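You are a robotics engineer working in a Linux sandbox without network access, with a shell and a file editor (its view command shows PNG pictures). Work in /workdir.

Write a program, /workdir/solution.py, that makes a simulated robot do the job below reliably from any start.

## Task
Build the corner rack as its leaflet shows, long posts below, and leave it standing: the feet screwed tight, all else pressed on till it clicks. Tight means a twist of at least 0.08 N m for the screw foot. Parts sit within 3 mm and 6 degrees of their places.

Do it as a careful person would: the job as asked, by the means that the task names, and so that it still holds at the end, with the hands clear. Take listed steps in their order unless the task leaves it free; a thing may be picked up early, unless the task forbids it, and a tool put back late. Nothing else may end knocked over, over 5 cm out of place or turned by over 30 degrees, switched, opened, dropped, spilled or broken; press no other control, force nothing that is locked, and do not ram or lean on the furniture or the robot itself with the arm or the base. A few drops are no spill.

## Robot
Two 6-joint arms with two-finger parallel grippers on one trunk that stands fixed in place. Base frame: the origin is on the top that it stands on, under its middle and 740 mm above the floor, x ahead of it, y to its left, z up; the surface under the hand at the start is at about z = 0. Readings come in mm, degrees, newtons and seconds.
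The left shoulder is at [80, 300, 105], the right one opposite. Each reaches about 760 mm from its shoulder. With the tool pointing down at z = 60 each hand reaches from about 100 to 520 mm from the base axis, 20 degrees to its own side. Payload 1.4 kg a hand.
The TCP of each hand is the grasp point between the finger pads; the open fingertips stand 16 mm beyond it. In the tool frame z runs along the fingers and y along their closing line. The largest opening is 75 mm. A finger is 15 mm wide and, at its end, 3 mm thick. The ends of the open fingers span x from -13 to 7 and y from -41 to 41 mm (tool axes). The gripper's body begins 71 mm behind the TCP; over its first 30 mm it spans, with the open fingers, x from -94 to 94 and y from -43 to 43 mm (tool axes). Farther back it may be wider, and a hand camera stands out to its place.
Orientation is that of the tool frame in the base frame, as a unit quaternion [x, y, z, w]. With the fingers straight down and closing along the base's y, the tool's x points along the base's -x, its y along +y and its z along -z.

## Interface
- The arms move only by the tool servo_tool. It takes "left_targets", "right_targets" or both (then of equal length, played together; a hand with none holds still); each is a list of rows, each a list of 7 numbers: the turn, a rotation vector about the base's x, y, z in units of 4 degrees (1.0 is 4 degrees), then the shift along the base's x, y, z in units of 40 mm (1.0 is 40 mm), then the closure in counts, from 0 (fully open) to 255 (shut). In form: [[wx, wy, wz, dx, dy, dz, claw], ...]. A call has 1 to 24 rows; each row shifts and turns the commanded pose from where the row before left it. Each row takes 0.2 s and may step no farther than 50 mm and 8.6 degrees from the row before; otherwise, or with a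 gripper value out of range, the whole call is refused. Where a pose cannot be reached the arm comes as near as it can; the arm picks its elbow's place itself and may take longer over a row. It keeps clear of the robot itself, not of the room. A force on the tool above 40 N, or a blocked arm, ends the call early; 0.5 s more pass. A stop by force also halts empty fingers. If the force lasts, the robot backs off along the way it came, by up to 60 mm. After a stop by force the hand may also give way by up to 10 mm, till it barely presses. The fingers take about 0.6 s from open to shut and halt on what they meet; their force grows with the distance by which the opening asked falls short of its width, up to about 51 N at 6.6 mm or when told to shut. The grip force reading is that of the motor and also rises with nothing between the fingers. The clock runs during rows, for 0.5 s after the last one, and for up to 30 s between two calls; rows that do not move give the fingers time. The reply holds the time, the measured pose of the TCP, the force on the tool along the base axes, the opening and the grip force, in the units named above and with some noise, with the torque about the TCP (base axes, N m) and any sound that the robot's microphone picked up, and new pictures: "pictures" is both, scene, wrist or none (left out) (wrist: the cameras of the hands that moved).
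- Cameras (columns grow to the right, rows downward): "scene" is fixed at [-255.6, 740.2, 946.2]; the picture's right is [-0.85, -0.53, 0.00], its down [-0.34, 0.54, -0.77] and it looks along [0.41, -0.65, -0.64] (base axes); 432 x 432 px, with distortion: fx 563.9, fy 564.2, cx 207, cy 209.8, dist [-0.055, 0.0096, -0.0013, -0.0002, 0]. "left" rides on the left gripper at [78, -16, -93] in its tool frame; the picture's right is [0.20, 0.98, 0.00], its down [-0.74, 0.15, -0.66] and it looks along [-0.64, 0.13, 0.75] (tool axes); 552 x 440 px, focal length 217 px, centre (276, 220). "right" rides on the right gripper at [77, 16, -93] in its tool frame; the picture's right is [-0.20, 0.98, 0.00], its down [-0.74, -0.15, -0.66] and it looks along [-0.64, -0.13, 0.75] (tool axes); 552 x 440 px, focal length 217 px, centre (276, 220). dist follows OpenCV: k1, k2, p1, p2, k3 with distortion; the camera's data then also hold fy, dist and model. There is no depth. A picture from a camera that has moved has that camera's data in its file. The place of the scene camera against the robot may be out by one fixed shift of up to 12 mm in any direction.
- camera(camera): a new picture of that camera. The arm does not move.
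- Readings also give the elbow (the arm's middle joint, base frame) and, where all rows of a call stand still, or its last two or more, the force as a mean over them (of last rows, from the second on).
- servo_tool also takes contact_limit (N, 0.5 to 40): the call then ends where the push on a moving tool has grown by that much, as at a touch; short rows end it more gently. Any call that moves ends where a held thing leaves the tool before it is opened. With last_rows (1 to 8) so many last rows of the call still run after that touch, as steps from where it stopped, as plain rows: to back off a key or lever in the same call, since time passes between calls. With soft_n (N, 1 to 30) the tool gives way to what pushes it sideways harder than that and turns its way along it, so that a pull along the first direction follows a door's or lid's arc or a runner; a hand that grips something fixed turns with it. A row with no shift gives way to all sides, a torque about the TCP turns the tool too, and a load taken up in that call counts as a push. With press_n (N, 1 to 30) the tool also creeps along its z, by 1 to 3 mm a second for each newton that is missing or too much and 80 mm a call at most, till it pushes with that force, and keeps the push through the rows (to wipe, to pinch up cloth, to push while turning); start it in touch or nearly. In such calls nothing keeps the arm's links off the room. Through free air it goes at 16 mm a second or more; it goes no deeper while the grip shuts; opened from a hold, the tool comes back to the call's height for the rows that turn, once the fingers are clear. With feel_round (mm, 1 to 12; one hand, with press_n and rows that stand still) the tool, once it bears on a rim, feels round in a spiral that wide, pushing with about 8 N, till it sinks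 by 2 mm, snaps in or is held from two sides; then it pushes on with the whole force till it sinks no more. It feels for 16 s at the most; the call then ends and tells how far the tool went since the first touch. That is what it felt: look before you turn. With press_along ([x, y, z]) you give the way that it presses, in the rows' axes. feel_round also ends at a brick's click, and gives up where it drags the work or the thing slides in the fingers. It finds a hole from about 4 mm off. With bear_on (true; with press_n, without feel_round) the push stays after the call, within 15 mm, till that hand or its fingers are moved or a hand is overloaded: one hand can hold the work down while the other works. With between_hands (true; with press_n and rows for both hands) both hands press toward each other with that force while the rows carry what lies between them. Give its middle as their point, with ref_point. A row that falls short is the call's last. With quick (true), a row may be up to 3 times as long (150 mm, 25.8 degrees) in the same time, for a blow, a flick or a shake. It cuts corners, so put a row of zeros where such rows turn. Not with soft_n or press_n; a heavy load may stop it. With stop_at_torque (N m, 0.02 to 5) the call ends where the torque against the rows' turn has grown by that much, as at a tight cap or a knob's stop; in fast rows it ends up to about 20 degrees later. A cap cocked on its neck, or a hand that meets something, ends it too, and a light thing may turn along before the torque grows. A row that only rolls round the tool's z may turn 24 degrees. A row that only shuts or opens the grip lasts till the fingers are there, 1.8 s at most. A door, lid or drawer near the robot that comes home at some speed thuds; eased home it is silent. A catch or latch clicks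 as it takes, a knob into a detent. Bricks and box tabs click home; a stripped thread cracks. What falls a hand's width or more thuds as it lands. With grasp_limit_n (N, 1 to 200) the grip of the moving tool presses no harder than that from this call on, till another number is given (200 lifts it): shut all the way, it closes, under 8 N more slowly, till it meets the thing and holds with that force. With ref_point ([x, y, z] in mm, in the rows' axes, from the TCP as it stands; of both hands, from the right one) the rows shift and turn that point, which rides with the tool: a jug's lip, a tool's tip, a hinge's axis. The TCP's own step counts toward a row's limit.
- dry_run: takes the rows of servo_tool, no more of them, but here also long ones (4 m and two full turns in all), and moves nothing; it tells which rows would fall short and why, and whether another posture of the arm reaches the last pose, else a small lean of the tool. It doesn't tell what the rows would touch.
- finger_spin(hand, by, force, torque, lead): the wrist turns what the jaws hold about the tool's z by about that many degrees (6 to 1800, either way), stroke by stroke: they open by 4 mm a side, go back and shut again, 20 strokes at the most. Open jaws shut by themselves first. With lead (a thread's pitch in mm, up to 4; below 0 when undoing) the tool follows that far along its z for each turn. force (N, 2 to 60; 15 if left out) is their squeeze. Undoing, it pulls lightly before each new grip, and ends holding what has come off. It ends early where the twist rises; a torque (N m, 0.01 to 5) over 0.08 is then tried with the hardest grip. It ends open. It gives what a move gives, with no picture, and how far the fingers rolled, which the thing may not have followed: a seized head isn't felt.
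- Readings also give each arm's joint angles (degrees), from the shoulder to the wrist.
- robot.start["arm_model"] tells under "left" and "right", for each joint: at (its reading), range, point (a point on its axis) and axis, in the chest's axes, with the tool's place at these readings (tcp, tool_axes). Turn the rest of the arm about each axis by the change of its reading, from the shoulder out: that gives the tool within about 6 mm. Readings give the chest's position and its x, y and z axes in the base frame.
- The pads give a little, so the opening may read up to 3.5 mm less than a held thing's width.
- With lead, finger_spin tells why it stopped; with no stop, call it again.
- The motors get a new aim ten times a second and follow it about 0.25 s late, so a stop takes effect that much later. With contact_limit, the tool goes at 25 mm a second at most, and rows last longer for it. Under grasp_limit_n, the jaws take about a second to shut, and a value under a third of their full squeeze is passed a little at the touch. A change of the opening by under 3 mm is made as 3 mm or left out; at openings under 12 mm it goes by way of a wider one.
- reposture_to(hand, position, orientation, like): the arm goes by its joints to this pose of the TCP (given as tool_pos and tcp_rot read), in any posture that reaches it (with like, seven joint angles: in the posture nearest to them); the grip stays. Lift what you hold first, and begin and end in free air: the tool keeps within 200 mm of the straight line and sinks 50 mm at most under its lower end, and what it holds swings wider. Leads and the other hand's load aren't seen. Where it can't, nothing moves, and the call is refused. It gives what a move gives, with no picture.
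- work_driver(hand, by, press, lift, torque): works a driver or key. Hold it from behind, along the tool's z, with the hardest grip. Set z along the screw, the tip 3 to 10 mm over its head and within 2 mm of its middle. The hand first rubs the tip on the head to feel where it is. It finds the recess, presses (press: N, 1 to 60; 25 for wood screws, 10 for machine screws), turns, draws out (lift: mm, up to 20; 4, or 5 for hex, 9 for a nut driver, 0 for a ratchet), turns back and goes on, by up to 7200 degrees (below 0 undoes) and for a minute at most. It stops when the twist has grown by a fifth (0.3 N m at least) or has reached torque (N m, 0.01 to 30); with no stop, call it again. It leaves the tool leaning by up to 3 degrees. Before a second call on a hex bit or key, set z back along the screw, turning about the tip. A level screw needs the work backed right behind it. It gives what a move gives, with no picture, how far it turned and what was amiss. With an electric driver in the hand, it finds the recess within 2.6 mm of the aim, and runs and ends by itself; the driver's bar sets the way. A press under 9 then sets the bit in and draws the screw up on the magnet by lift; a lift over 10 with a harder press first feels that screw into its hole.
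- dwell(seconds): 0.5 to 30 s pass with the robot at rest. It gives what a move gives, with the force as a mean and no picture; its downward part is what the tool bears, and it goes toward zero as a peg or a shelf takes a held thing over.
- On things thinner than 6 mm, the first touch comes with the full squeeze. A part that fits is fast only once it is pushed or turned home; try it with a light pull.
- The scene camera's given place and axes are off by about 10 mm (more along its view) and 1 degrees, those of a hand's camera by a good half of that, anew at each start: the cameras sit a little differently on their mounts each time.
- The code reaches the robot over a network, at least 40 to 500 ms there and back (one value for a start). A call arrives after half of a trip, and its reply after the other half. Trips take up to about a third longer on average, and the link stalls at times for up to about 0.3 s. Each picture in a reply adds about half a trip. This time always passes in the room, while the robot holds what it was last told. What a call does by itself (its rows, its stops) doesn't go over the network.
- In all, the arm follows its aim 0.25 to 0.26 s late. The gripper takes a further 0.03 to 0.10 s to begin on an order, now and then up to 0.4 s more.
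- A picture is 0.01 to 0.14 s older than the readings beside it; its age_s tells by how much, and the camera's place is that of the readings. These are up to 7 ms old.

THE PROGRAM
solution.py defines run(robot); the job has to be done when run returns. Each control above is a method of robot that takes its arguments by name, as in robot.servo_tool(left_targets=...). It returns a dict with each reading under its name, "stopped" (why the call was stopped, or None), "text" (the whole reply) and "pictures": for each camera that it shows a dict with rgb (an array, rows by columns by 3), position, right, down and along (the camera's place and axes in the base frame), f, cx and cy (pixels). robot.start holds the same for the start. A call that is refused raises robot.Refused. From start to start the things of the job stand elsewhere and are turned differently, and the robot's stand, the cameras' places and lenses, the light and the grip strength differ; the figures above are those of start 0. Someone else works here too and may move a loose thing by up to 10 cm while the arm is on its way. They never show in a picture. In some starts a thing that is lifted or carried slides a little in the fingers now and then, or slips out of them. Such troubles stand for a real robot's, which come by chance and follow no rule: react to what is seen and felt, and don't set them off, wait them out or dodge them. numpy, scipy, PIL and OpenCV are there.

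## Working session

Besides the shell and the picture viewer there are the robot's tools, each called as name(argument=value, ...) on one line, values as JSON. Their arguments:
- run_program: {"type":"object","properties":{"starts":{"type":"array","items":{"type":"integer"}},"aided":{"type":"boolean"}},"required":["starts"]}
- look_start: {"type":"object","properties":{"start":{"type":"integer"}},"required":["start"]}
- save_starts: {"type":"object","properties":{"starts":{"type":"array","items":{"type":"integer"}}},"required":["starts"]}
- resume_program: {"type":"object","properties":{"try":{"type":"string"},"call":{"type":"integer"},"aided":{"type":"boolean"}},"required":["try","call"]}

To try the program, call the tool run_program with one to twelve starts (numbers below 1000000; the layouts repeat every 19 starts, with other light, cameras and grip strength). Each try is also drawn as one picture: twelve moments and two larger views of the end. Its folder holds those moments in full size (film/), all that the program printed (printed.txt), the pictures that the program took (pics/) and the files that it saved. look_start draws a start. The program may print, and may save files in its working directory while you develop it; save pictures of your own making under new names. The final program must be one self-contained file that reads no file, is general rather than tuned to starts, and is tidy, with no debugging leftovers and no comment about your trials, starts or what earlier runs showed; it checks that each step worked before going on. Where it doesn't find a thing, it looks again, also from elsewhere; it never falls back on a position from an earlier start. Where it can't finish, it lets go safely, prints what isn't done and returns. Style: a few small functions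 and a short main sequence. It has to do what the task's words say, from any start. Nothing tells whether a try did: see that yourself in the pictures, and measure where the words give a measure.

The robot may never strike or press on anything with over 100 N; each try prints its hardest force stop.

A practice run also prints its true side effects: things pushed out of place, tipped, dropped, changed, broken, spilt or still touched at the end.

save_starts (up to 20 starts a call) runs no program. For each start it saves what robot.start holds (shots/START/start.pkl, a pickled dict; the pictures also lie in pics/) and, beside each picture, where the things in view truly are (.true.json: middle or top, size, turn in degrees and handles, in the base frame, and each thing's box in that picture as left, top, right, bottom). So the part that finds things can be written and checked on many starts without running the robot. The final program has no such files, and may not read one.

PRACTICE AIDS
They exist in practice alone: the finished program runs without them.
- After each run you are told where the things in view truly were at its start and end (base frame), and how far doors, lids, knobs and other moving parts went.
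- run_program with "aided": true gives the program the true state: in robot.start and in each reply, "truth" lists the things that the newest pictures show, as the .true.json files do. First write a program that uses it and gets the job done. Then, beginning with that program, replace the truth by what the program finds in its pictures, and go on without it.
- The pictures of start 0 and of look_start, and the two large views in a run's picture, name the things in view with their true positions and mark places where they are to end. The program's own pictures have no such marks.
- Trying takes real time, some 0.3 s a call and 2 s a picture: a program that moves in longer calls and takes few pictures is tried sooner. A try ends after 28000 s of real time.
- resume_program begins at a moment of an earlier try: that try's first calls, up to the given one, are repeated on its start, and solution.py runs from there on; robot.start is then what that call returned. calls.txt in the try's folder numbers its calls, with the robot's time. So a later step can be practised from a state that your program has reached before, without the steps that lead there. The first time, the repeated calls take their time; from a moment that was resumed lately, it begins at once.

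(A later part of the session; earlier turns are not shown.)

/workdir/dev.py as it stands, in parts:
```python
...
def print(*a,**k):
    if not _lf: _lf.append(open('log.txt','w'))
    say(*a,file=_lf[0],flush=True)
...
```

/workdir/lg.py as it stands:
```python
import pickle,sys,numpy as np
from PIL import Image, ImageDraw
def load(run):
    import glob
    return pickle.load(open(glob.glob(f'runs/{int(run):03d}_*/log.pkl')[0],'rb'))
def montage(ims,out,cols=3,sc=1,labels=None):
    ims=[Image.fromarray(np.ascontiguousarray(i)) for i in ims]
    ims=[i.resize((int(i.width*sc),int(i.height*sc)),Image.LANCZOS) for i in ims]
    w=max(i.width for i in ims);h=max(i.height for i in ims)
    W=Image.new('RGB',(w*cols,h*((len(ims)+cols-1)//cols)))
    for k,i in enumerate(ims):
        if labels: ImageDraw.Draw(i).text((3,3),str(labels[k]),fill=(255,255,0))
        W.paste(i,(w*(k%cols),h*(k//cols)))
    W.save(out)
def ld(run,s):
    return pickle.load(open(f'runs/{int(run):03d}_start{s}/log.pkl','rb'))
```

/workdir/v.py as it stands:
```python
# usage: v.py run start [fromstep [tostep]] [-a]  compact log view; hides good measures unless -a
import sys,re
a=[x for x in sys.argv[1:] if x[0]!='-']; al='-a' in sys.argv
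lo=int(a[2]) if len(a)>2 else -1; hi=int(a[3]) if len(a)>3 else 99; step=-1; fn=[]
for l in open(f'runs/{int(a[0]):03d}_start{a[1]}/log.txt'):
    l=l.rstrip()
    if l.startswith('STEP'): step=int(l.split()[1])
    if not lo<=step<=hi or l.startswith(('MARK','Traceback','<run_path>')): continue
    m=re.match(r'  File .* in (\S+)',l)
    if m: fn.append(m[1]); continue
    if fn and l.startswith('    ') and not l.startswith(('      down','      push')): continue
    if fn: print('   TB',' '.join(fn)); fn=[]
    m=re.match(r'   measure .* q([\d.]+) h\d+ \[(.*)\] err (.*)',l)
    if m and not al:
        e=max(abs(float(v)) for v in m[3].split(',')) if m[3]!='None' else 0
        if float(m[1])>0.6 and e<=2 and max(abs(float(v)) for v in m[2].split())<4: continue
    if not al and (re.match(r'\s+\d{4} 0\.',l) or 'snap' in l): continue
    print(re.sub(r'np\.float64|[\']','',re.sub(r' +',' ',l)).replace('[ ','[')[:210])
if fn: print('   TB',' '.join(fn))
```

run_program(starts=[0,1,2,3,24,25,28,32], aided=true)

```text
start 0: the program ran to its end; ended at 1946 s after 829 calls; force stops 0; side effects: none; picture: runs/032_start0/film.png
truly, at the start (base frame, mm): grey corner tray middle [407.0, -135.0, 15.0], turned 70.0 degrees; screw foot middle [270.0, -304.0, 23.0], turned -90.0 degrees; screw foot middle [270.0, -360.0, 23.0], turned -90.0 degrees; screw foot middle [270.0, -416.0, 23.0], turned -90.0 degrees; long post middle [438.0, -304.0, 59.0], turned -90.0 degrees; long post middle [438.0, -360.0, 59.0], turned -90.0 degrees; long post middle [438.0, -416.0, 59.0], turned -90.0 degrees; pink corner tray middle [267.0, 128.0, 15.0], turned -95.0 degrees; short post middle [382.0, -304.0, 43.0], turned -90.0 degrees; short post middle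 [382.0, -360.0, 43.0], turned -90.0 degrees; short post middle [382.0, -416.0, 43.0], turned -90.0 degrees; white corner tray middle [461.0, 124.0, 15.0], turned -92.0 degrees; post finial middle [545.0, -390.0, 11.0], turned 137.0 degrees; post finial middle [199.0, -200.0, 11.0], turned -10.0 degrees; post finial middle [218.0, -394.0, 11.0], turned -96.0 degrees; guard rail middle [451.0, -480.0, 4.0], turned 177.0 degrees
truly, at the end (base frame, mm): grey corner tray middle [301.0, -120.0, 31.0], turned 166.0 degrees; screw foot middle [286.0, -181.0, 14.0], turned -79.0 degrees; screw foot middle [221.0, -71.0, 14.0], turned 146.0 degrees; long post middle [286.0, -181.0, 86.0], turned -58.0 degrees; long post middle [221.0, -70.0, 86.0], turned -14.0 degrees; long post middle [396.0, -116.0, 86.0], turned -45.0 degrees; pink corner tray middle [301.0, -120.0, 141.0], turned 166.0 degrees; short post middle [286.0, -181.0, 181.0], turned -46.0 degrees; short post middle [221.0, -70.0, 180.0], turned -15.0 degrees; white corner tray middle [301.0, -120.0, 220.0], turned 166.0 degrees; post finial middle [199.0, -200.0, 11.0], turned -10.0 degrees; post finial middle [218.0, -394.0, 11.0], turned -96.0 degrees; guard rail middle [451.0, -480.0, 4.0], turned 177.0 degrees; drawer knob middle [380.0, 320.0, 20.0], turned -90.0 degrees; little drawer middle [270.0, 314.0, 19.0], turned -180.0 degrees; drawer knob middle [430.0, 320.0, 20.0], turned -90.0 degrees
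stock 2; 0 88; 1 217; 2 303; 3 350; 4 392; 5 427; 6 463; 7 522; 8 566; 9 611; 10 641; 11 693; EXC Stopped('right hand out of reach, approached as far as the arm can') ['persist', 'persist', 'press_on', 'put_in', 'take_for', 'fetch', 'grasp', 'settle', 'glide', 'follow']
calls 830 real 1051

start 1: the program ran to its end; ended at 2215 s after 1012 calls; force stops 0; side effects: none; picture: runs/032_start1/film.png
truly, at the start (base frame, mm): grey corner tray middle [314.0, -177.0, 15.0], turned 96.0 degrees; screw foot middle [209.0, -363.0, 23.0], turned -97.0 degrees; screw foot middle [202.0, -419.0, 23.0], turned -97.0 degrees; screw foot middle [195.0, -474.0, 23.0], turned -97.0 degrees; long post middle [376.0, -383.0, 59.0], turned -97.0 degrees; long post middle [369.0, -439.0, 59.0], turned -97.0 degrees; long post middle [362.0, -495.0, 59.0], turned -97.0 degrees; pink corner tray middle [175.0, 57.0, 15.0], turned -92.0 degrees; short post middle [320.0, -377.0, 43.0], turned -97.0 degrees; short post middle [313.0, -432.0, 43.0], turned -97.0 degrees; short post middle [307.0, -488.0, 43.0], turned -97.0 degrees; white corner tray middle [404.0, 62.0, 15.0], turned 96.0 degrees; post finial middle [451.0, -352.0, 11.0], turned 156.0 degrees; post finial middle [544.0, -459.0, 11.0], turned -67.0 degrees; guard rail middle [451.0, -183.0, 4.0], turned 65.0 degrees; drawer knob middle [380.0, 270.0, 20.0], turned -90.0 degrees
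truly, at the end (base frame, mm): grey corner tray middle [298.0, -155.0, 31.0], turned 152.0 degrees; screw foot middle [391.0, -174.0, 14.0], turned -44.0 degrees; long post middle [268.0, -211.0, 86.0], turned -44.0 degrees; long post middle [231.0, -88.0, 86.0], turned -13.0 degrees; long post middle [391.0, -174.0, 86.0], turned 59.0 degrees; pink corner tray middle [298.0, -155.0, 141.0], turned 152.0 degrees; short post middle [268.0, -211.0, 181.0], turned -40.0 degrees; short post middle [231.0, -88.0, 180.0], turned -14.0 degrees; short post middle [391.0, -174.0, 180.0], turned 50.0 degrees; white corner tray middle [298.0, -155.0, 220.0], turned 152.0 degrees; post finial middle [231.0, -88.0, 240.0], turned -58.0 degrees; post finial middle [544.0, -459.0, 11.0], turned -67.0 degrees; guard rail middle [452.0, -186.0, 4.0], turned 70.0 degrees; post block middle [306.0, -431.0, 11.0], turned -97.0 degrees; corner rack leaflet middle [644.0, -195.0, 133.0], turned -90.0 degrees; little drawer middle [270.0, 264.0, 19.0], turned -180.0 degrees
stock 2; 0 85; 1 201; 2 336; 3 418; 4 453; 5 491; 6 544; 7 600; 8 645; 9 689; 10 751; 11 802; 12 882; EXC Missing('the finial is not where it was') ['persist', 'persist', 'press_on', 'press_from_above', 'grasp', 'measure']
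calls 1013 real 1281

start 2: the program ran to its end; ended at 2350 s after 1173 calls; force stops 0; side effects: rk knob1 is still touched; picture: runs/032_start2/film.png
truly, at the start (base frame, mm): grey corner tray middle [365.0, -65.0, 15.0], turned 86.0 degrees; screw foot middle [270.0, -254.0, 23.0], turned -90.0 degrees; screw foot middle [270.0, -310.0, 23.0], turned -90.0 degrees; screw foot middle [270.0, -366.0, 23.0], turned -90.0 degrees; long post middle [438.0, -254.0, 59.0], turned -90.0 degrees; long post middle [438.0, -310.0, 59.0], turned -90.0 degrees; long post middle [438.0, -366.0, 59.0], turned -90.0 degrees; pink corner tray middle [209.0, 153.0, 15.0], turned 168.0 degrees; short post middle [382.0, -254.0, 43.0], turned -90.0 degrees; short post middle [382.0, -310.0, 43.0], turned -90.0 degrees; short post middle [382.0, -366.0, 43.0], turned -90.0 degrees; white corner tray middle [447.0, 186.0, 15.0], turned -101.0 degrees; post finial middle [215.0, -210.0, 11.0], turned 80.0 degrees; post finial middle [244.0, -46.0, 11.0], turned 124.0 degrees; post finial middle [322.0, -437.0, 11.0], turned -102.0 degrees; guard rail middle [515.0, -363.0, 15.0], turned -144.0 degrees
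truly, at the end (base frame, mm): grey corner tray middle [421.0, -58.0, 31.0], turned -149.0 degrees; screw foot middle [330.0, -81.0, 14.0], turned -116.0 degrees; long post middle [454.0, -112.0, 86.0], turned -45.0 degrees; long post middle [330.0, -81.0, 86.0], turned -44.0 degrees; long post middle [485.0, 12.0, 86.0], turned -73.0 degrees; pink corner tray middle [421.0, -58.0, 141.0], turned -149.0 degrees; short post middle [330.0, -80.0, 180.0], turned -58.0 degrees; white corner tray middle [421.0, -58.0, 220.0], turned -149.0 degrees; post finial middle [178.0, 30.0, 37.0], turned -70.0 degrees; post finial middle [322.0, -437.0, 11.0], turned -102.0 degrees; guard rail middle [515.0, -363.0, 15.0], turned -144.0 degrees; drawer knob middle [380.0, 370.0, 20.0], turned -90.0 degrees; little drawer middle [270.0, 364.0, 19.0], turned -180.0 degrees; drawer knob middle [430.0, 370.0, 20.0], turned -90.0 degrees; knob block middle [430.0, 370.0, 9.0], turned -90.0 degrees; drawer knob middle [480.0, 370.0, 20.0], turned -90.0 degrees
stock 2; 0 105; 1 223; 2 371; 3 447; 4 500; 5 538; 6 592; 7 657; 8 706; 9 757; 10 806; 11 864; EXC Trouble('the finial cannot be put in its place as it is held') ['persist', 'persist', 'press_on', 'put_in', 'carry']
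calls 1174 real 1256

start 3: the program ran to its end; ended at 2139 s after 1014 calls; force stops 0; side effects: rk knob1 is still touched; picture: runs/032_start3/film.png
truly, at the start (base frame, mm): grey corner tray middle [298.0, -189.0, 15.0], turned 91.0 degrees; screw foot middle [270.0, -354.0, 23.0], turned -90.0 degrees; screw foot middle [270.0, -410.0, 23.0], turned -90.0 degrees; screw foot middle [270.0, -466.0, 23.0], turned -90.0 degrees; long post middle [438.0, -354.0, 59.0], turned -90.0 degrees; long post middle [438.0, -410.0, 59.0], turned -90.0 degrees; long post middle [438.0, -466.0, 59.0], turned -90.0 degrees; pink corner tray middle [173.0, 56.0, 15.0], turned 74.0 degrees; short post middle [382.0, -354.0, 43.0], turned -90.0 degrees; short post middle [382.0, -410.0, 43.0], turned -90.0 degrees; short post middle [382.0, -466.0, 43.0], turned -90.0 degrees; white corner tray middle [406.0, 85.0, 15.0], turned -99.0 degrees; post finial middle [495.0, -222.0, 11.0], turned 76.0 degrees; post finial middle [197.0, -414.0, 11.0], turned 58.0 degrees; post finial middle [302.0, -522.0, 11.0], turned -54.0 degrees; guard rail middle [489.0, -410.0, 30.0], turned -90.0 degrees
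truly, at the end (base frame, mm): grey corner tray middle [317.0, -140.0, 31.0], turned -61.0 degrees; screw foot middle [249.0, -74.0, 14.0], turned -147.0 degrees; screw foot middle [338.0, -232.0, 14.0], turned -95.0 degrees; screw foot middle [372.0, -108.0, 14.0], turned 7.0 degrees; long post middle [372.0, -109.0, 86.0], turned -46.0 degrees; long post middle [338.0, -232.0, 86.0], turned -61.0 degrees; long post middle [249.0, -74.0, 86.0], turned -30.0 degrees; pink corner tray middle [317.0, -140.0, 141.0], turned -60.0 degrees; short post middle [372.0, -108.0, 181.0], turned -62.0 degrees; short post middle [338.0, -232.0, 180.0], turned -60.0 degrees; short post middle [249.0, -74.0, 180.0], turned -28.0 degrees; white corner tray middle [317.0, -140.0, 220.0], turned -60.0 degrees; post finial middle [495.0, -222.0, 11.0], turned 76.0 degrees; post finial middle [132.0, 18.0, 37.0], turned 112.0 degrees; post finial middle [302.0, -522.0, 11.0], turned -54.0 degrees; guard rail middle [489.0, -411.0, 30.0], turned -90.0 degrees
stock 2; 0 96; 1 210; 2 354; 3 397; 4 438; 5 478; 6 519; 7 578; 8 624; 9 668; 10 714; 11 772; EXC Trouble('the finial cannot be put in its place as it is held') ['persist', 'persist', 'press_on', 'put_in', 'carry']
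calls 1015 real 1205

start 24: the program ran to its end; ended at 2199 s after 1151 calls; force stops 0; side effects: rk knob0 is still touched; picture: runs/032_start24/film.png
truly, at the start (base frame, mm): grey corner tray middle [389.0, -182.0, 15.0], turned 107.0 degrees; screw foot middle [270.0, -354.0, 23.0], turned -90.0 degrees; screw foot middle [270.0, -410.0, 23.0], turned -90.0 degrees; screw foot middle [270.0, -466.0, 23.0], turned -90.0 degrees; long post middle [438.0, -354.0, 59.0], turned -90.0 degrees; long post middle [438.0, -410.0, 59.0], turned -90.0 degrees; long post middle [438.0, -466.0, 59.0], turned -90.0 degrees; pink corner tray middle [220.0, 80.0, 15.0], turned -117.0 degrees; short post middle [382.0, -354.0, 43.0], turned -90.0 degrees; short post middle [382.0, -410.0, 43.0], turned -90.0 degrees; short post middle [382.0, -466.0, 43.0], turned -90.0 degrees; white corner tray middle [462.0, 100.0, 15.0], turned -87.0 degrees; post finial middle [245.0, -151.0, 11.0], turned 58.0 degrees; post finial middle [209.0, -403.0, 11.0], turned -89.0 degrees; guard rail middle [489.0, -410.0, 30.0], turned -90.0 degrees; drawer knob middle [380.0, 270.0, 20.0], turned -90.0 degrees
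truly, at the end (base frame, mm): grey corner tray middle [357.0, -139.0, 31.0], turned -75.0 degrees; screw foot middle [307.0, -58.0, 14.0], turned 88.0 degrees; screw foot middle [355.0, -233.0, 14.0], turned -147.0 degrees; screw foot middle [418.0, -122.0, 14.0], turned -11.0 degrees; long post middle [418.0, -122.0, 86.0], turned -44.0 degrees; long post middle [355.0, -233.0, 86.0], turned -60.0 degrees; long post middle [307.0, -58.0, 86.0], turned -29.0 degrees; pink corner tray middle [357.0, -139.0, 141.0], turned -75.0 degrees; short post middle [418.0, -122.0, 181.0], turned -44.0 degrees; short post middle [355.0, -233.0, 180.0], turned -62.0 degrees; short post middle [307.0, -59.0, 180.0], turned -26.0 degrees; white corner tray middle [357.0, -139.0, 220.0], turned -75.0 degrees; post finial middle [384.0, 100.0, 33.0], turned -104.0 degrees; post finial middle [209.0, -403.0, 11.0], turned -89.0 degrees; post finial middle [241.0, -509.0, 11.0], turned -5.0 degrees; guard rail middle [489.0, -410.0, 30.0], turned -90.0 degrees
stock 62; 0 180; 1 282; 2 426; 3 510; 4 546; 5 587; 6 625; 7 684; 8 738; 9 787; 10 833; 11 889; EXC Trouble('the finial cannot be put in its place as it is held') ['persist', 'persist', 'press_on', 'put_in', 'carry']
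calls 1152 real 1354

start 25: the program ran to its end; ended at 4245 s after 1771 calls; force stops 0; side effects: rk knob2 is still touched; picture: runs/032_start25/film.png
truly, at the start (base frame, mm): grey corner tray middle [326.0, -82.0, 15.0], turned 94.0 degrees; screw foot middle [270.0, -254.0, 23.0], turned -90.0 degrees; screw foot middle [270.0, -310.0, 23.0], turned -90.0 degrees; screw foot middle [270.0, -366.0, 23.0], turned -90.0 degrees; long post middle [438.0, -254.0, 59.0], turned -90.0 degrees; long post middle [438.0, -310.0, 59.0], turned -90.0 degrees; long post middle [438.0, -366.0, 59.0], turned -90.0 degrees; pink corner tray middle [240.0, 169.0, 15.0], turned 28.0 degrees; short post middle [382.0, -254.0, 43.0], turned -90.0 degrees; short post middle [382.0, -310.0, 43.0], turned -90.0 degrees; short post middle [382.0, -366.0, 43.0], turned -90.0 degrees; white corner tray middle [469.0, 160.0, 15.0], turned -90.0 degrees; post finial middle [512.0, -94.0, 11.0], turned -174.0 degrees; post finial middle [173.0, -232.0, 11.0], turned -23.0 degrees; post finial middle [387.0, -420.0, 11.0], turned 179.0 degrees; guard rail middle [511.0, -377.0, 4.0], turned 41.0 degrees
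truly, at the end (base frame, mm): grey corner tray middle [222.0, -27.0, 31.0], turned 168.0 degrees; screw foot middle [140.0, 18.0, 14.0], turned 95.0 degrees; screw foot middle [209.0, -89.0, 14.0], turned -159.0 degrees; long post middle [209.0, -89.0, 86.0], turned -30.0 degrees; pink corner tray middle [222.0, -27.0, 141.0], turned 168.0 degrees; short post middle [317.0, -20.0, 180.0], turned 16.0 degrees; white corner tray middle [222.0, -27.0, 220.0], turned 168.0 degrees; post finial middle [512.0, -94.0, 11.0], turned -174.0 degrees; post finial middle [209.0, -89.0, 239.0], turned -67.0 degrees; post finial middle [131.0, -152.0, 37.0], turned 43.0 degrees; guard rail middle [511.0, -377.0, 4.0], turned 41.0 degrees; drawer knob middle [380.0, 370.0, 20.0], turned -90.0 degrees; little drawer middle [270.0, 364.0, 19.0], turned -180.0 degrees; drawer knob middle [430.0, 370.0, 20.0], turned -90.0 degrees; knob block middle [430.0, 370.0, 9.0], turned -90.0 degrees; little drawer middle [270.0, 486.0, 19.0], turned -180.0 degrees
stock 62; 0 152; 1 266; 2 389; 3 432; 4 537; 5 576; 6 847; 7 901; 8 963; 9 1010; 10 1068; 11 1122; 12 1314; EXC Trouble('the finial cannot be put in its place as it is held') ['persist', 'persist', 'press_on', 'put_in', 'carry']
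calls 1772 real 3151

start 28: the program ran to its end; ended at 3052 s after 1527 calls; force stops 0; side effects: none; picture: runs/032_start28/film.png
truly, at the start (base frame, mm): grey corner tray middle [304.0, -87.0, 15.0], turned 92.0 degrees; screw foot middle [270.0, -254.0, 23.0], turned -90.0 degrees; screw foot middle [270.0, -310.0, 23.0], turned -90.0 degrees; screw foot middle [270.0, -366.0, 23.0], turned -90.0 degrees; long post middle [438.0, -254.0, 59.0], turned -90.0 degrees; long post middle [438.0, -310.0, 59.0], turned -90.0 degrees; long post middle [438.0, -366.0, 59.0], turned -90.0 degrees; pink corner tray middle [233.0, 147.0, 15.0], turned -98.0 degrees; short post middle [382.0, -254.0, 43.0], turned -90.0 degrees; short post middle [382.0, -310.0, 43.0], turned -90.0 degrees; short post middle [382.0, -366.0, 43.0], turned -90.0 degrees; white corner tray middle [461.0, 165.0, 15.0], turned -89.0 degrees; post finial middle [174.0, -94.0, 11.0], turned -153.0 degrees; post finial middle [230.0, -432.0, 11.0], turned -86.0 degrees; post finial middle [466.0, -207.0, 11.0], turned -89.0 degrees; guard rail middle [489.0, -310.0, 30.0], turned -90.0 degrees
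truly, at the end (base frame, mm): grey corner tray middle [344.0, -36.0, 31.0], turned -90.0 degrees; screw foot middle [316.0, 54.0, 14.0], turned -157.0 degrees; screw foot middle [318.0, -127.0, 14.0], turned -166.0 degrees; screw foot middle [408.0, -35.0, 14.0], turned -25.0 degrees; long post middle [408.0, -35.0, 86.0], turned -29.0 degrees; long post middle [318.0, -127.0, 86.0], turned -45.0 degrees; long post middle [316.0, 54.0, 86.0], turned -15.0 degrees; pink corner tray middle [344.0, -36.0, 141.0], turned -90.0 degrees; short post middle [408.0, -35.0, 181.0], turned -46.0 degrees; short post middle [318.0, -127.0, 180.0], turned -45.0 degrees; short post middle [316.0, 54.0, 180.0], turned -14.0 degrees; white corner tray middle [344.0, -36.0, 220.0], turned -90.0 degrees; post finial middle [408.0, -35.0, 239.0], turned 117.0 degrees; post finial middle [233.0, -442.0, 10.0], turned 180.0 degrees; post finial middle [318.0, -127.0, 239.0], turned -151.0 degrees; guard rail middle [489.0, -310.0, 30.0], turned -90.0 degrees
stock 62; 0 161; 1 283; 2 425; 3 497; 4 548; 5 590; 6 635; 7 687; 8 728; 9 778; 10 834; 11 889; 12 1132; 13 1273; EXC Trouble('the fingers cannot get round the finial') ['persist', 'persist', 'press_on', 'put_in', 'take_for', 'lay_ready', 'free_up']
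calls 1528 real 2932

start 32: the program ran to its end; ended at 2425 s after 1290 calls; force stops 0; side effects: rk knob2 is still touched; picture: runs/032_start32/film.png
truly, at the start (base frame, mm): grey corner tray middle [397.0, -68.0, 15.0], turned 84.0 degrees; screw foot middle [248.0, -224.0, 23.0], turned -96.0 degrees; screw foot middle [242.0, -280.0, 23.0], turned -96.0 degrees; screw foot middle [237.0, -336.0, 23.0], turned -96.0 degrees; long post middle [415.0, -241.0, 59.0], turned -96.0 degrees; long post middle [413.0, -292.0, 59.0], turned -90.0 degrees; long post middle [404.0, -353.0, 59.0], turned -96.0 degrees; pink corner tray middle [173.0, 63.0, 15.0], turned -96.0 degrees; short post middle [359.0, -236.0, 43.0], turned -96.0 degrees; short post middle [354.0, -291.0, 43.0], turned -96.0 degrees; short post middle [348.0, -347.0, 43.0], turned -96.0 degrees; white corner tray middle [469.0, 160.0, 15.0], turned -90.0 degrees; post finial middle [409.0, -416.0, 11.0], turned 107.0 degrees; post finial middle [307.0, -414.0, 11.0], turned 86.0 degrees; post finial middle [190.0, -271.0, 11.0], turned 128.0 degrees; guard rail middle [460.0, -302.0, 30.0], turned -96.0 degrees
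truly, at the end (base frame, mm): grey corner tray middle [298.0, -77.0, 31.0], turned -106.0 degrees; screw foot middle [296.0, 18.0, 14.0], turned 28.0 degrees; screw foot middle [359.0, -94.0, 14.0], turned 108.0 degrees; long post middle [359.0, -94.0, 86.0], turned -46.0 degrees; long post middle [296.0, 18.0, 86.0], turned -31.0 degrees; pink corner tray middle [298.0, -77.0, 141.0], turned -105.0 degrees; short post middle [359.0, -94.0, 181.0], turned -59.0 degrees; white corner tray middle [298.0, -77.0, 220.0], turned -105.0 degrees; post finial middle [409.0, -416.0, 11.0], turned 107.0 degrees; post finial middle [307.0, -414.0, 11.0], turned 86.0 degrees; post finial middle [295.0, 104.0, 34.0], turned -108.0 degrees; guard rail middle [460.0, -302.0, 29.0], turned -96.0 degrees; post block middle [347.0, -291.0, 11.0], turned -96.0 degrees; little drawer middle [270.0, 364.0, 19.0], turned -180.0 degrees; drawer knob middle [380.0, 370.0, 20.0], turned -90.0 degrees; drawer knob middle [430.0, 370.0, 20.0], turned -90.0 degrees
stock 62; 0 165; 1 280; 2 435; 3 545; 4 588; 5 631; 6 664; 7 727; 8 833; 9 881; 10 981; 11 1036; EXC Trouble('the finial cannot be put in its place as it is held') ['persist', 'persist', 'press_on', 'put_in', 'carry']
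calls 1291 real 1438
```

```bash
cd /workdir; for s in 0 1 2; do echo "#### $s"; python3 v.py 32 $s 12 15 -a | cut -c1-175 | head -42; done
```

```text
#### 0
STEP 12 finial call 693 t 1616.7
== finial right [198.6 -199.9 10.5] 4.7 tilt 72
 # 695 {the right forearm leant on something, up to 9 N: }
 measure finial q0.86 h62 [-0.2 -0.6 -0.3 0.9 0.9 -0. ] err 1,1,-0
 # 704 {right hand out of reach, approached as far as the arm can: "row 1 (row 1: the arm would meet the robots body; short by 3.0 mm and"}
right hand out of reach, approached as far as the arm can; trying again
   TB grasp settle glide follow
 seek: lost [] 6
== finial right [199.5 -199. 10.5] 5.8 tilt 72
 measure finial q0.93 h66 [-0.2 -0.7 -0.7 -0.3 -0.2 -0. ] err 0,1,-1
 # 730 {right hand out of reach, approached as far as the arm can: "row 2 (row 2: the arm would meet the robots body; short by 3.0 mm and"}
right hand out of reach, approached as far as the arm can; trying again
   TB grasp settle glide follow
 seek: lost [] 6
== finial right [196.9 -198.5 10.5] 5.9 tilt 72
 measure finial q0.93 h67 [-0.3 -0.7 0.3 2.5 -0.5 -0. ] err 0,1,-1
 # 750 {right hand out of reach, approached as far as the arm can: "row 6 (row 6: the arm would meet the robots body; short by 4.0 mm and"}
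right hand out of reach, approached as far as the arm can; trying again
   TB grasp settle glide follow
 seek: lost [] 3
== finial right [199.4 -199. 10.4] 5.4 tilt 80
 measure finial q0.90 h61 [-0.2 -0.4 0. -0.2 0.1 -0. ] err 0,1,-1
 # 767 {right hand out of reach, approached as far as the arm can: "row 2 (row 2: the arm would meet the robots body; short by 3.0 mm and"}
right hand out of reach, approached as far as the arm can; trying again
   TB grasp settle glide follow
 seek: lost [] 3
== finial right [199.2 -198.9 10.4] 6.0 tilt 72
 # 779 {stopped: stopped in row 4 (right hand): the arm was blocked (forearm on somethi, the right forearm leant on something, up to 31 N: }
stopped in row 4 (right hand): the arm was blocked (forearm on something outside); the commanded pose is now the measured one; trying again
   TB fetch grasp travel follow
 seek: lost [] 9
== finial right [198.8 -199.5 10.5] 6.5 tilt 80
 measure finial q0.87 h62 [-0.3 -0.5 0.2 0.7 0.1 0. ] err 1,1,-1
 # 808 {right hand out of reach, approached as far as the arm can: "row 6 (row 6: the arm would meet the robots body; short by 3.0 mm and"}
right hand out of reach, approached as far as the arm can; trying again
   TB grasp settle glide follow
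 # 809 {the right forearm leant on something, up to 20 N: }
 seek: lost [] 6
== finial right [199.5 -199.4 10.5] 10.3 tilt 80
 measure finial q0.88 h63 [-0.2 -0.4 -0. -0.2 0.3 -0. ] err 0,1,-1
 # 829 {right hand out of reach, approached as far as the arm can: "row 5 (row 5: the arm would meet the robots body; short by 3.0 mm and"}
right hand out of reach, approached as far as the arm can; trying again
#### 1
STEP 12 finial call 802 t 1770.8
 relocate finial right [148.3 -430.1 10.5] [185.3 51.7 10.5] [11.7 10.7 13.5 11.7 12. ]
 measure finial q0.72 h39 [-0.2 -0.2 2.3 -0. 1. -0. ] err 0,-1,-1
 gripped finial at 29.6 of 31.2 [0. -0.1 -0.4 -0.1 0. -0.8]
 measure finial q1.00 h21 [-0. -0. -0.1 0.1 0.1 -0.2] err 0,-0,0
 measure finial q1.00 h21 [-0.2 -0.7 0. 0. -0.1 -0.1] err -1,-0,0
 down -7.0 [0.1 -0.1 0.1 -0.8 0. 0.2] [1.2, 1.4, 4.3]
 measure finial q0.75 h51 [0.4 0. -5.2 4.2 1. -0. ] err -1,-1,0
== finial right [189.5 52.7 10.5] 5.5 tilt 80
 measure finial q0.90 h62 [-0.6 -0.1 4. 1.3 -1.3 -0. ] err -0,-3,0
 gripped finial at 19.4 of 21.0 [-0.3 -0. -0.2 -0.5 -0.5 -0.6]
 measure finial q0.86 h30 [-3. -0.5 0.1 0.3 -0.9 -1.2] err 1,-2,-1
 measure finial q0.94 h33 [-2.3 2.1 0. 1.4 1.3 0.6] err 6,1,0
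 together finial [(0, r, 0.97, 33, 8,2,-2), (0, l, 0.94, 33, -1,-3,0), (1, r, 0.75, 260, 4,-1,-1), (1, l, 0.66, 463, 0,-2,-0)]
 [-0.1 -1.7 -0.4 1.5 0.1 -2.4 0.3 0.9 -0.1 1.4 -1.1 -0.4 -0. -1.5 0. -4.7 -1.6 -0.1] 6.8
 down -4.0 [-0. -1.6 0.2 0.4 -0.2 4.5] [-0.2, 0.6, 2.1]
 press finial right 9.1 tilt 43 14.558824450229773
 measure finial q0.66 h27 [-0.3 0.1 0.4 8.9 0.7 0.7] err 11,-1,-3
 gripped finial at 19.4 of 21.0 [0.3 0. 0.1 -0.2 0.1 1.1]
 # 877 {heard: snap}
 push 18 True [-0.3 1.6 0.7 -5.4 -0.9 -8.6] [1.0, -0.2, 18.9] 10.8
STEP 13 finial call 882 t 1953.0
 relocate finial right [451.6 -352.4 10.5] [346.9 -301.8 10.5] [10.1 8.7 9.8 9.2 8.8]
 measure finial q0.81 h43 [-0.1 -0.1 -0.3 -0.6 -1.6 -0. ] err 0,-2,-1
 gripped finial at 29.6 of 31.1 [0.3 0.5 0. -0.9 -0.2 -1.1]
 measure finial q1.00 h9 [-0.1 0. 0. 0.1 0.4 0.3] err 0,-1,1
 measure finial q1.00 h7 [0. -0.1 -0. 0.3 0.2 -0.1] err -0,0,1
 down -7.0 [0.1 -0.2 0.2 1. 1.3 0.6] [6.4, -0.1, 6.1]
 measure finial q0.62 h46 [1. -0.2 1.8 -11.7 0.2 0.5] err -1,0,0
== finial right [335.2 -301.7 11. ] 5.0 tilt 80
 measure finial q0.91 h61 [0.2 -0. -0.7 0.1 -0.1 -0. ] err -1,0,0
 gripped finial at 19.4 of 21.0 [-0.1 -0.7 0.4 0.3 0.6 1.7]
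 measure finial q0.94 h32 [4.9 0.2 0.2 -0.4 1.3 -0.9] err -1,0,-1
 measure finial q0.97 h32 [-0.9 1.3 0. 1.2 0.5 0.6] err 3,1,2
 together finial [(0, r, 0.97, 33, 1,-1,0), (0, l, 0.92, 33, -0,-1,1), (1, r, 0.76, 269, 1,0,1), (1, l, 0.68, 648, 0,-2,1)]
 [-0.1 -2.3 -0.3 2.2 0.1 -2.9 -0.3 0.2 0.6 -2.9 -0.1 1.7 0.1 -0.3 -0. -1.2 -2. -0.4] 5.4
 down -4.0 [1.3 -0.1 -0.1 0.9 0.7 3.9] [0.1, 0.3, 2.4]
 press finial right 7.1 tilt 28 10.76214660337616
 measure finial q0.77 h33 [-0.1 -0.1 0. 1.4 3.7 0. ] err 2,3,-1
 gripped finial at 20.5 of 21.0 [0. 0. -0.7 -0.1 -0.3 0.5]
 # 954 {right hand out of reach, approached as far as the arm can: row 3 (row 3: joint 4 at its end (1 is at the shoulder); short by 3.0 }
right hand out of reach, approached as far as the arm can; trying again
#### 2
STEP 12 finial call 864 t 1759.7
== finial right [181.5 32.5 10.5] 3.9 tilt 80
 measure finial q0.81 h51 [-0.2 0.2 -0.8 -2.5 -1.8 -0. ] err -3,-1,-1
 gripped finial at 19.6 of 21.0 [0. -0.1 0.3 0.2 0.3 1.5]
 measure finial q0.91 h20 [-0.3 0.8 0. 2. 0.6 0.9] err -1,-1,-1
the finial cannot be put in its place as it is held; trying again
 measure finial q1.00 h22 [-0.3 0.8 0.1 0.1 -0.1 -0. ] err -2,-1,-1
 down -7.0 [0.3 -0.3 -0.1 -0.4 0.9 -1.4] [1.6, 1.8, 3.1]
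 measure finial q0.77 h48 [-0.2 0.3 0.3 0.4 -0.8 -0. ] err 0,-2,0
 seek: lost [] 6
== finial right [179.5 29.9 10.5] 4.5 tilt 80
 measure finial q0.85 h53 [-0.1 0.3 -0.1 -1.8 0.6 -0. ] err -2,-1,0
 gripped finial at 19.6 of 21.0 [0.2 -0.2 -0. 0.9 0.1 0.1]
 measure finial q0.95 h21 [-0.5 1.4 0.1 1.7 0.4 0.6] err -1,-2,0
the finial cannot be put in its place as it is held; trying again
 measure finial q0.91 h20 [-0.3 0.9 0. 0.3 0.1 -0.7] err -1,-1,-1
 down -7.0 [0.5 -0.3 -0. 0.3 -0.5 -1.5] [0.6, 0.0, 2.6]
 measure finial q0.81 h51 [-0.1 0.4 0.9 0.9 -1.1 -0. ] err 1,-1,-1
 seek: lost [] 6
== finial left [178.6 29.4 10.4] 4.6 tilt 72
 measure finial q0.86 h59 [-0.1 0.5 -0.4 -2.2 1.2 -0.1] err -3,-0,0
 gripped finial at 19.6 of 21.0 [-0.1 -0. 0.1 0.1 -0.5 1.3]
 measure finial q0.93 h26 [-1.2 3.2 -0.2 0.6 0.6 0.2] err -2,1,-2
the finial cannot be put in its place as it is held; trying again
 measure finial q0.85 h23 [-0.3 0.8 -0.1 0.1 0.2 -0.7] err -2,1,-2
 down -7.0 [-0.1 -0.2 0. 1.3 -0.5 -2.7] [0.5, -0.2, 2.6]
 measure finial q0.89 h62 [-0.3 0.4 0.6 1.4 0.3 -0. ] err -0,1,-1
 seek: lost [] 9
== finial right [177.9 30.9 10.3] 4.5 tilt 80
 measure finial q0.90 h54 [-0. 0.2 -0.7 -0.9 -2.1 -0. ] err -2,-1,0
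 gripped finial at 19.6 of 21.0 [-0. -0.1 -0. 0.5 -0.4 1.4]
 measure finial q0.88 h23 [-0.7 1.9 0.2 0.3 -0.1 0.3] err -2,-1,-1
the finial cannot be put in its place as it is held; trying again
 measure finial q0.92 h24 [-0.8 2.2 0.1 0.2 -0. -0.2] err -2,-1,-1
 down -7.0 [0.5 -0.3 0.2 0.2 1.9 -1.9] [1.1, 2.0, 2.4]
 measure finial q0.87 h55 [-0. 0.1 -0.7 1.4 0.7 0. ] err 0,-2,0
 seek: lost [] 9
== finial right [178.3 29.5 10.3] 5.7 tilt 80
 measure finial q0.86 h55 [-0.1 0.3 0.1 -1.7 0.8 -0. ] err -1,-1,0
 gripped finial at 19.6 of 21.0 [0.2 0.1 -0.2 0.3 0.2 -0.6]
 measure finial q0.83 h24 [-0.7 1.9 0.1 -0. -0.1 -0.6] err -2,-1,1
the finial cannot be put in its place as it is held; trying again
```

```bash
cd /workdir; ls runs/032_start0/film | tr '\n' ' '; python3 - <<'E'
from lg import *
L=ld(32,0)
for k in (694,695,703,704,779,808,809):
    r=L[k]; print(k,r['right_tool_pos'],r['right_joint angles'],r['right_elbow'],[ (a+str(b))[:250] for a,b in r.items() if 'reach' in a or 'leant' in a], r['stopped'])
from PIL import Image; import glob
fs=sorted(glob.glob('runs/032_start0/film/*'))
im=Image.open('runs/032_start0/film.png'); print(im.size)
montage([np.array(Image.open(f).convert('RGB')) for f in fs[-3:]],'/tmp/m.png',3,0.8)
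E
```

```text
00_0s.png 01_55s.png 02_112s.png 03_192s.png 04_311s.png 05_481s.png 06_669s.png 07_871s.png 08_1078s.png 09_1330s.png 10_1638s.png 11_1946s.png 694 [311.6, -297.4, 202.2] [-0.6, -11.4, 0.0, 97.0, 73.6, 88.2, -0.5] [28.2, -300.0, 363.9] [] None
695 [204.8, -178.0, 95.6] [58.3, -46.4, 0.0, 145.2, 55.2, 95.4, -85.2] [-30.0, -446.0, 287.0] ['the right forearm leant on something, up to 9 N'] None
703 [178.6, -197.2, 36.5] [74.6, -32.7, 0.0, 152.3, 58.9, 105.6, -95.7] [26.9, -418.1, 327.2] [] None
704 [178.6, -197.3, 36.5] [74.6, -32.7, 0.0, 152.3, 58.9, 105.6, -95.7] [26.9, -418.1, 327.2] ["right hand out of reach, approached as far as the arm canrow 1 (row 1: the arm would meet the robot's body; short by 3.0 mm and 1.0 degrees)"] None
779 [218.5, -219.3, 225.5] [56.4, -44.7, 0.0, 117.8, 73.5, 107.7, -61.1] [-32.1, -438.0, 293.0] ['the right forearm leant on something, up to 31 N'] stopped in row 4 (right hand): the arm was blocked (forearm on something outside); the commanded pose is now the measured one
808 [189.6, -194.6, 25.4] [61.1, -30.8, 0.0, 151.7, 55.4, 97.4, -108.6] [4.1, -401.0, 332.1] ["right hand out of reach, approached as far as the arm canrow 6 (row 6: the arm would meet the robot's body; short by 3.0 mm and 0.0 degrees)"] None
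809 [269.9, -287.2, 210.2] [13.1, -30.2, 0.0, 110.4, 70.4, 92.0, -42.1] [-50.0, -326.2, 333.0] ['the right forearm leant on something, up to 20 N'] None
(1280, 1000)
```

View /tmp/m.png

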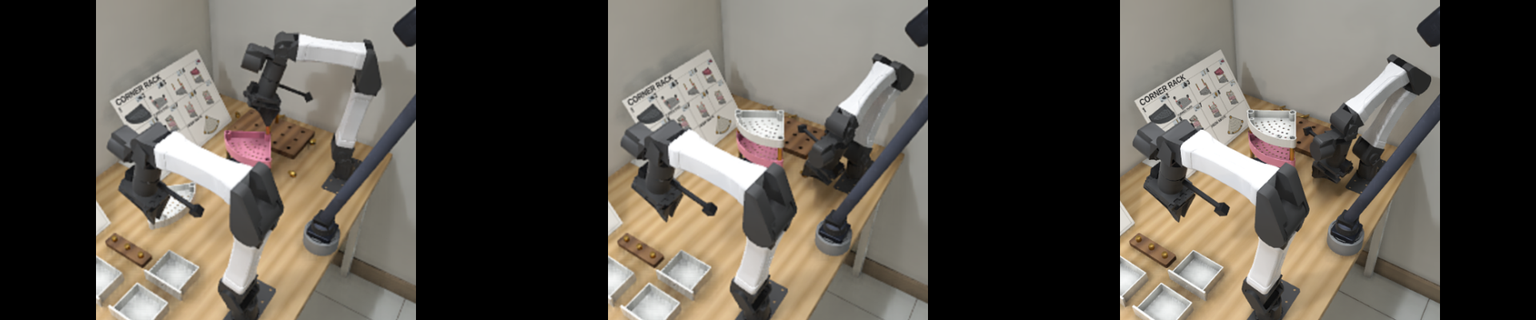

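```bash
cd /workdir; python3 v.py 32 1 13 15 -a | cut -c1-150 | tail -n +20 | head -16; for s in 24 25 28 32; do echo "#### $s"; python3 v.py 32 $s -1 11 | grep -v "^ *together\|^ \[\|stroke\|gripped\|^== \| push \| press \|handover\|site" | awk '/down/{ if ($0 ~ /down (-7|-4|-1)\.0/) next} {print}' | cut -c1-150 | head -48; done
```

```text
 # 954 {right hand out of reach, approached as far as the arm can: row 3 (row 3: joint 4 at its end (1 is at the shoulder); short by 3.0 }
right hand out of reach, approached as far as the arm can; trying again
   TB press_on press_from_above push_till_click follow
 # 957 {right hand out of reach, approached as far as the arm can: row 1 (row 1: joint 4 at its end (1 is at the shoulder); short by 4.0 }
right hand out of reach, approached as far as the arm can; trying again
   TB free_hand release glide follow
 # 960 {right hand out of reach, approached as far as the arm can: row 1 (row 1: joint 4 at its end (1 is at the shoulder); short by 9.0 }
 # 961 {right hand out of reach, approached as far as the arm can: row 1 (row 1: joint 4 at its end (1 is at the shoulder); short by 17.0}
 # 962 {right hand out of reach, approached as far as the arm can: row 2 (row 2: joint 4 at its end (1 is at the shoulder); short by 12.0}
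right hand out of reach, approached as far as the arm can; trying again
   TB park_both park travel follow
 # 964 {right hand out of reach, approached as far as the arm can: row 1 (row 1: joint 4 at its end (1 is at the shoulder); short by 8.0 }
 stock guard rail q0.43 h126 [-0.3 1.3 1.1 -4.2 -0.2 -0.1]
 seek: lost [] 3
 press finial left 8.3 tilt 36 11.680478863180326
 measure finial q0.15 h7 [-0. 0.2 0. 9.9 -3.8 0.2] err -3,20,-3
#### 24
STEP 11 white tray call 833 t 1604.7
STEP 12 finial call 889 t 1707.5
the finial cannot be put in its place as it is held; trying again
 seek: lost [] 6
the finial cannot be put in its place as it is held; trying again
 seek: lost [] 6
the finial cannot be put in its place as it is held; trying again
 seek: lost [] 6
the finial cannot be put in its place as it is held; trying again
 seek: lost [] 6
 measure finial q0.00 h0 [-0. -0. 0. 0. 0. 0.] err -2,-7,-1
the finial is not where it was; trying again
 stock finial q0.00 h0 [-0. -0. 0. 0. 0. 0.]
 seek: lost [] 9
the finial cannot be put in its place as it is held; trying again
 seek: lost [] 6
 measure finial q0.97 h28 [1.4 5.1 -0.1 -0.3 0.1 -0.8] err -0,-0,-0
the finial cannot be put in its place as it is held; trying again
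   TB run experiment persist persist press_on put_in carry

#### 25
STEP 11 white tray call 1068 t 2749.8
STEP 12 finial call 1122 t 2859.3
right hand out of reach, approached as far as the arm can; trying again
   TB grasp settle glide follow
 seek: lost [] 9
stopped in row 24 (right hand): the arm was blocked (forearm on something outside); the commanded pose is now the measured one; trying again
   TB fetch grasp travel follow
 seek: lost [] 9
right hand out of reach, approached as far as the arm can; trying again
   TB grasp settle glide follow
stopped in row 7 (right hand): the arm was blocked (forearm on something outside); the commanded pose is now the measured one; trying again
   TB take_stock look_over travel follow
stopped in row 8 (right hand): the arm was blocked (forearm on something outside); the commanded pose is now the measured one; trying again
   TB take_stock look_over travel follow
 seek: lost [] 6
 relocate finial right [172.3 -232.3 9.3] [338. -186.3 10.5] [15.3 17.4 14.9 15.5 20.1]
 measure finial q0.62 h40 [-0.4 0.2 -9. 2.5 -1.8 0.1] err -1,1,1
 measure finial q0.61 h17 [-4.7 1.7 0.3 -0.1 -1. 1. ] err -0,0,1
 measure finial q0.74 h20 [-3.9 0.8 0. 0.2 1.9 0.7] err 2,3,0
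 measure finial q0.79 h31 [-0.3 0. 0.1 7.5 0.1 0.4] err 8,1,-3
STEP 13 finial call 1314 t 3290.0
 measure finial q0.58 h22 [-0.1 -0.1 -3.6 -0.2 1. -0. ] err -1,1,-1
 seek: lost [] 9
 measure finial q0.56 h41 [-0. 0.4 0.5 -1.2 0.4 -0.1] err -0,-0,0
 seek: lost [] 9
 measure finial q0.59 h44 [0.1 -0.1 -1.8 -1.1 -1.5 0. ] err -1,-2,-0
 seek: lost [] 9
 seek: lost [] 9
 relocate finial right [182.3 -415.3 10.5] [143.6 -164.1 10.5] [21.2 13.8 16.7 19. 17.1]
 measure finial q0.29 h7 [-0.5 0.3 -0.2 -0.1 -0.3 -0.1] err 0,-1,0
 measure finial q0.24 h6 [0.2 0.3 -0. -0.5 0.5 -0.2] err -2,1,-1
 measure finial q0.87 h58 [0.8 -0.5 -7.1 -5.6 5.7 -0.1] err -1,1,-1
the finial cannot be put in its place as it is held; trying again
 seek: lost [] 9
the finial cannot be put in its place as it is held; trying again
 seek: lost [] 9
the finial cannot be put in its place as it is held; trying again
 seek: lost [] 9
the finial cannot be put in its place as it is held; trying again
 seek: lost [] 9
the finial cannot be put in its place as it is held; trying again
 seek: lost [] 9
the finial cannot be put in its place as it is held; trying again
 seek: lost [] 9
the finial cannot be put in its place as it is held; trying again
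   TB run experiment persist persist press_on put_in carry

#### 28
STEP 11 white tray call 834 t 1577.2
STEP 12 finial call 889 t 1689.5
 measure finial q0.79 h33 [0.1 0.1 0.5 0.5 5.8 0.2] err 1,5,-3
the finial did not click; trying again
 seek: lost [] 6
 measure finial q0.81 h35 [0.2 0.3 -0.1 0.9 0.5 -0. ] err 2,5,-3
the finial did not click; trying again
 seek: lost [] 9
 measure finial q0.81 h34 [0.1 0.1 -0.3 -0.5 -1.2 -0.1] err 2,5,-3
the finial did not click; trying again
 seek: lost [] 9
 measure finial q0.81 h34 [-0. -0.1 -0.3 0.5 0.9 0. ] err 2,6,-3
the finial did not click; trying again
 seek: lost [] 9
 measure finial q0.78 h32 [0.1 -0.1 0.3 -0.4 3.2 0.3] err 1,8,-3
the finial did not click; trying again
 seek: lost [] 9
 measure finial q0.81 h34 [-0.1 -0.3 0.3 0.5 0. 0.1] err 2,8,-2
STEP 13 finial call 1132 t 2144.8
the finial cannot be put in its place as it is held; trying again
 seek: lost [] 6
the finial cannot be put in its place as it is held; trying again
 seek: lost [] 6
 measure finial q0.88 h37 [0.2 0.1 0.1 3.8 0.4 0.1] err 3,-0,-3
STEP 14 finial call 1273 t 2400.9
 measure finial q0.72 h53 [0.2 -0.1 -0.2 0.9 -0.5 -0.1] err 1,-3,-1
 stock guard rail q0.53 h203 [-1.3 0.1 -2.1 2.4 1.7 0.1]
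 seek: lost [] 9
 seek: lost [] 9
 measure finial q0.81 h58 [0.7 0.1 1.1 -0.5 -0.1 -0. ] err -0,-3,-1
 seek: lost [] 9
the fingers cannot get round the finial; trying again
 seek: lost [] 6
the fingers cannot get round the finial; trying again
 seek: lost [] 6
the fingers cannot get round the finial; trying again
 seek: lost [] 6
the fingers cannot get round the finial; trying again
 seek: lost [] 6
the fingers cannot get round the finial; trying again
 seek: lost [] 6
 seek: lost [] 9
 stock guard rail q0.41 h212 [-2. -2. 0.3 -1.5 -0.6 -0.3]
 seek: lost [] 9
the fingers cannot get round the finial; trying again
 seek: lost [] 6
the fingers cannot get round the finial; trying again
   TB run experiment persist persist press_on put_in take_for lay_ready free_up
#### 32
STEP 11 white tray call 981 t 1933.8
 measure white tray q0.72 h315 [0. 0.6 0.8 -2.6 0.1 0.9] err -3,1,1
STEP 12 finial call 1036 t 2031.9
the finial cannot be put in its place as it is held; trying again
 seek: lost [] 3
 measure finial q0.93 h56 [0.2 0.4 -0. -1.6 -1.7 -0. ] err -3,0,0
the finial cannot be put in its place as it is held; trying again
 seek: lost [] 3
the finial cannot be put in its place as it is held; trying again
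 stock guard rail q0.34 h126 [-0.3 -0.9 -0.6 -0.1 0. -0.3]
 seek: lost [guard rail] 3
 seek: lost [] 12
 measure finial q0.83 h49 [0.1 0.3 0.5 -1.4 -1.6 -0. ] err -3,0,0
the finial cannot be put in its place as it is held; trying again
 stock guard rail q0.47 h146 [-1.1 -1.9 0.6 0.9 0.7 -1.7]
 seek: lost [] 6
 measure finial q0.86 h50 [0.1 0.4 -0.4 0.6 -1.4 -0. ] err -3,1,0
the finial cannot be put in its place as it is held; trying again
 seek: lost [] 3
the finial cannot be put in its place as it is held; trying again
 seek: lost [] 3
the finial cannot be put in its place as it is held; trying again
   TB run experiment persist persist press_on put_in carry
```

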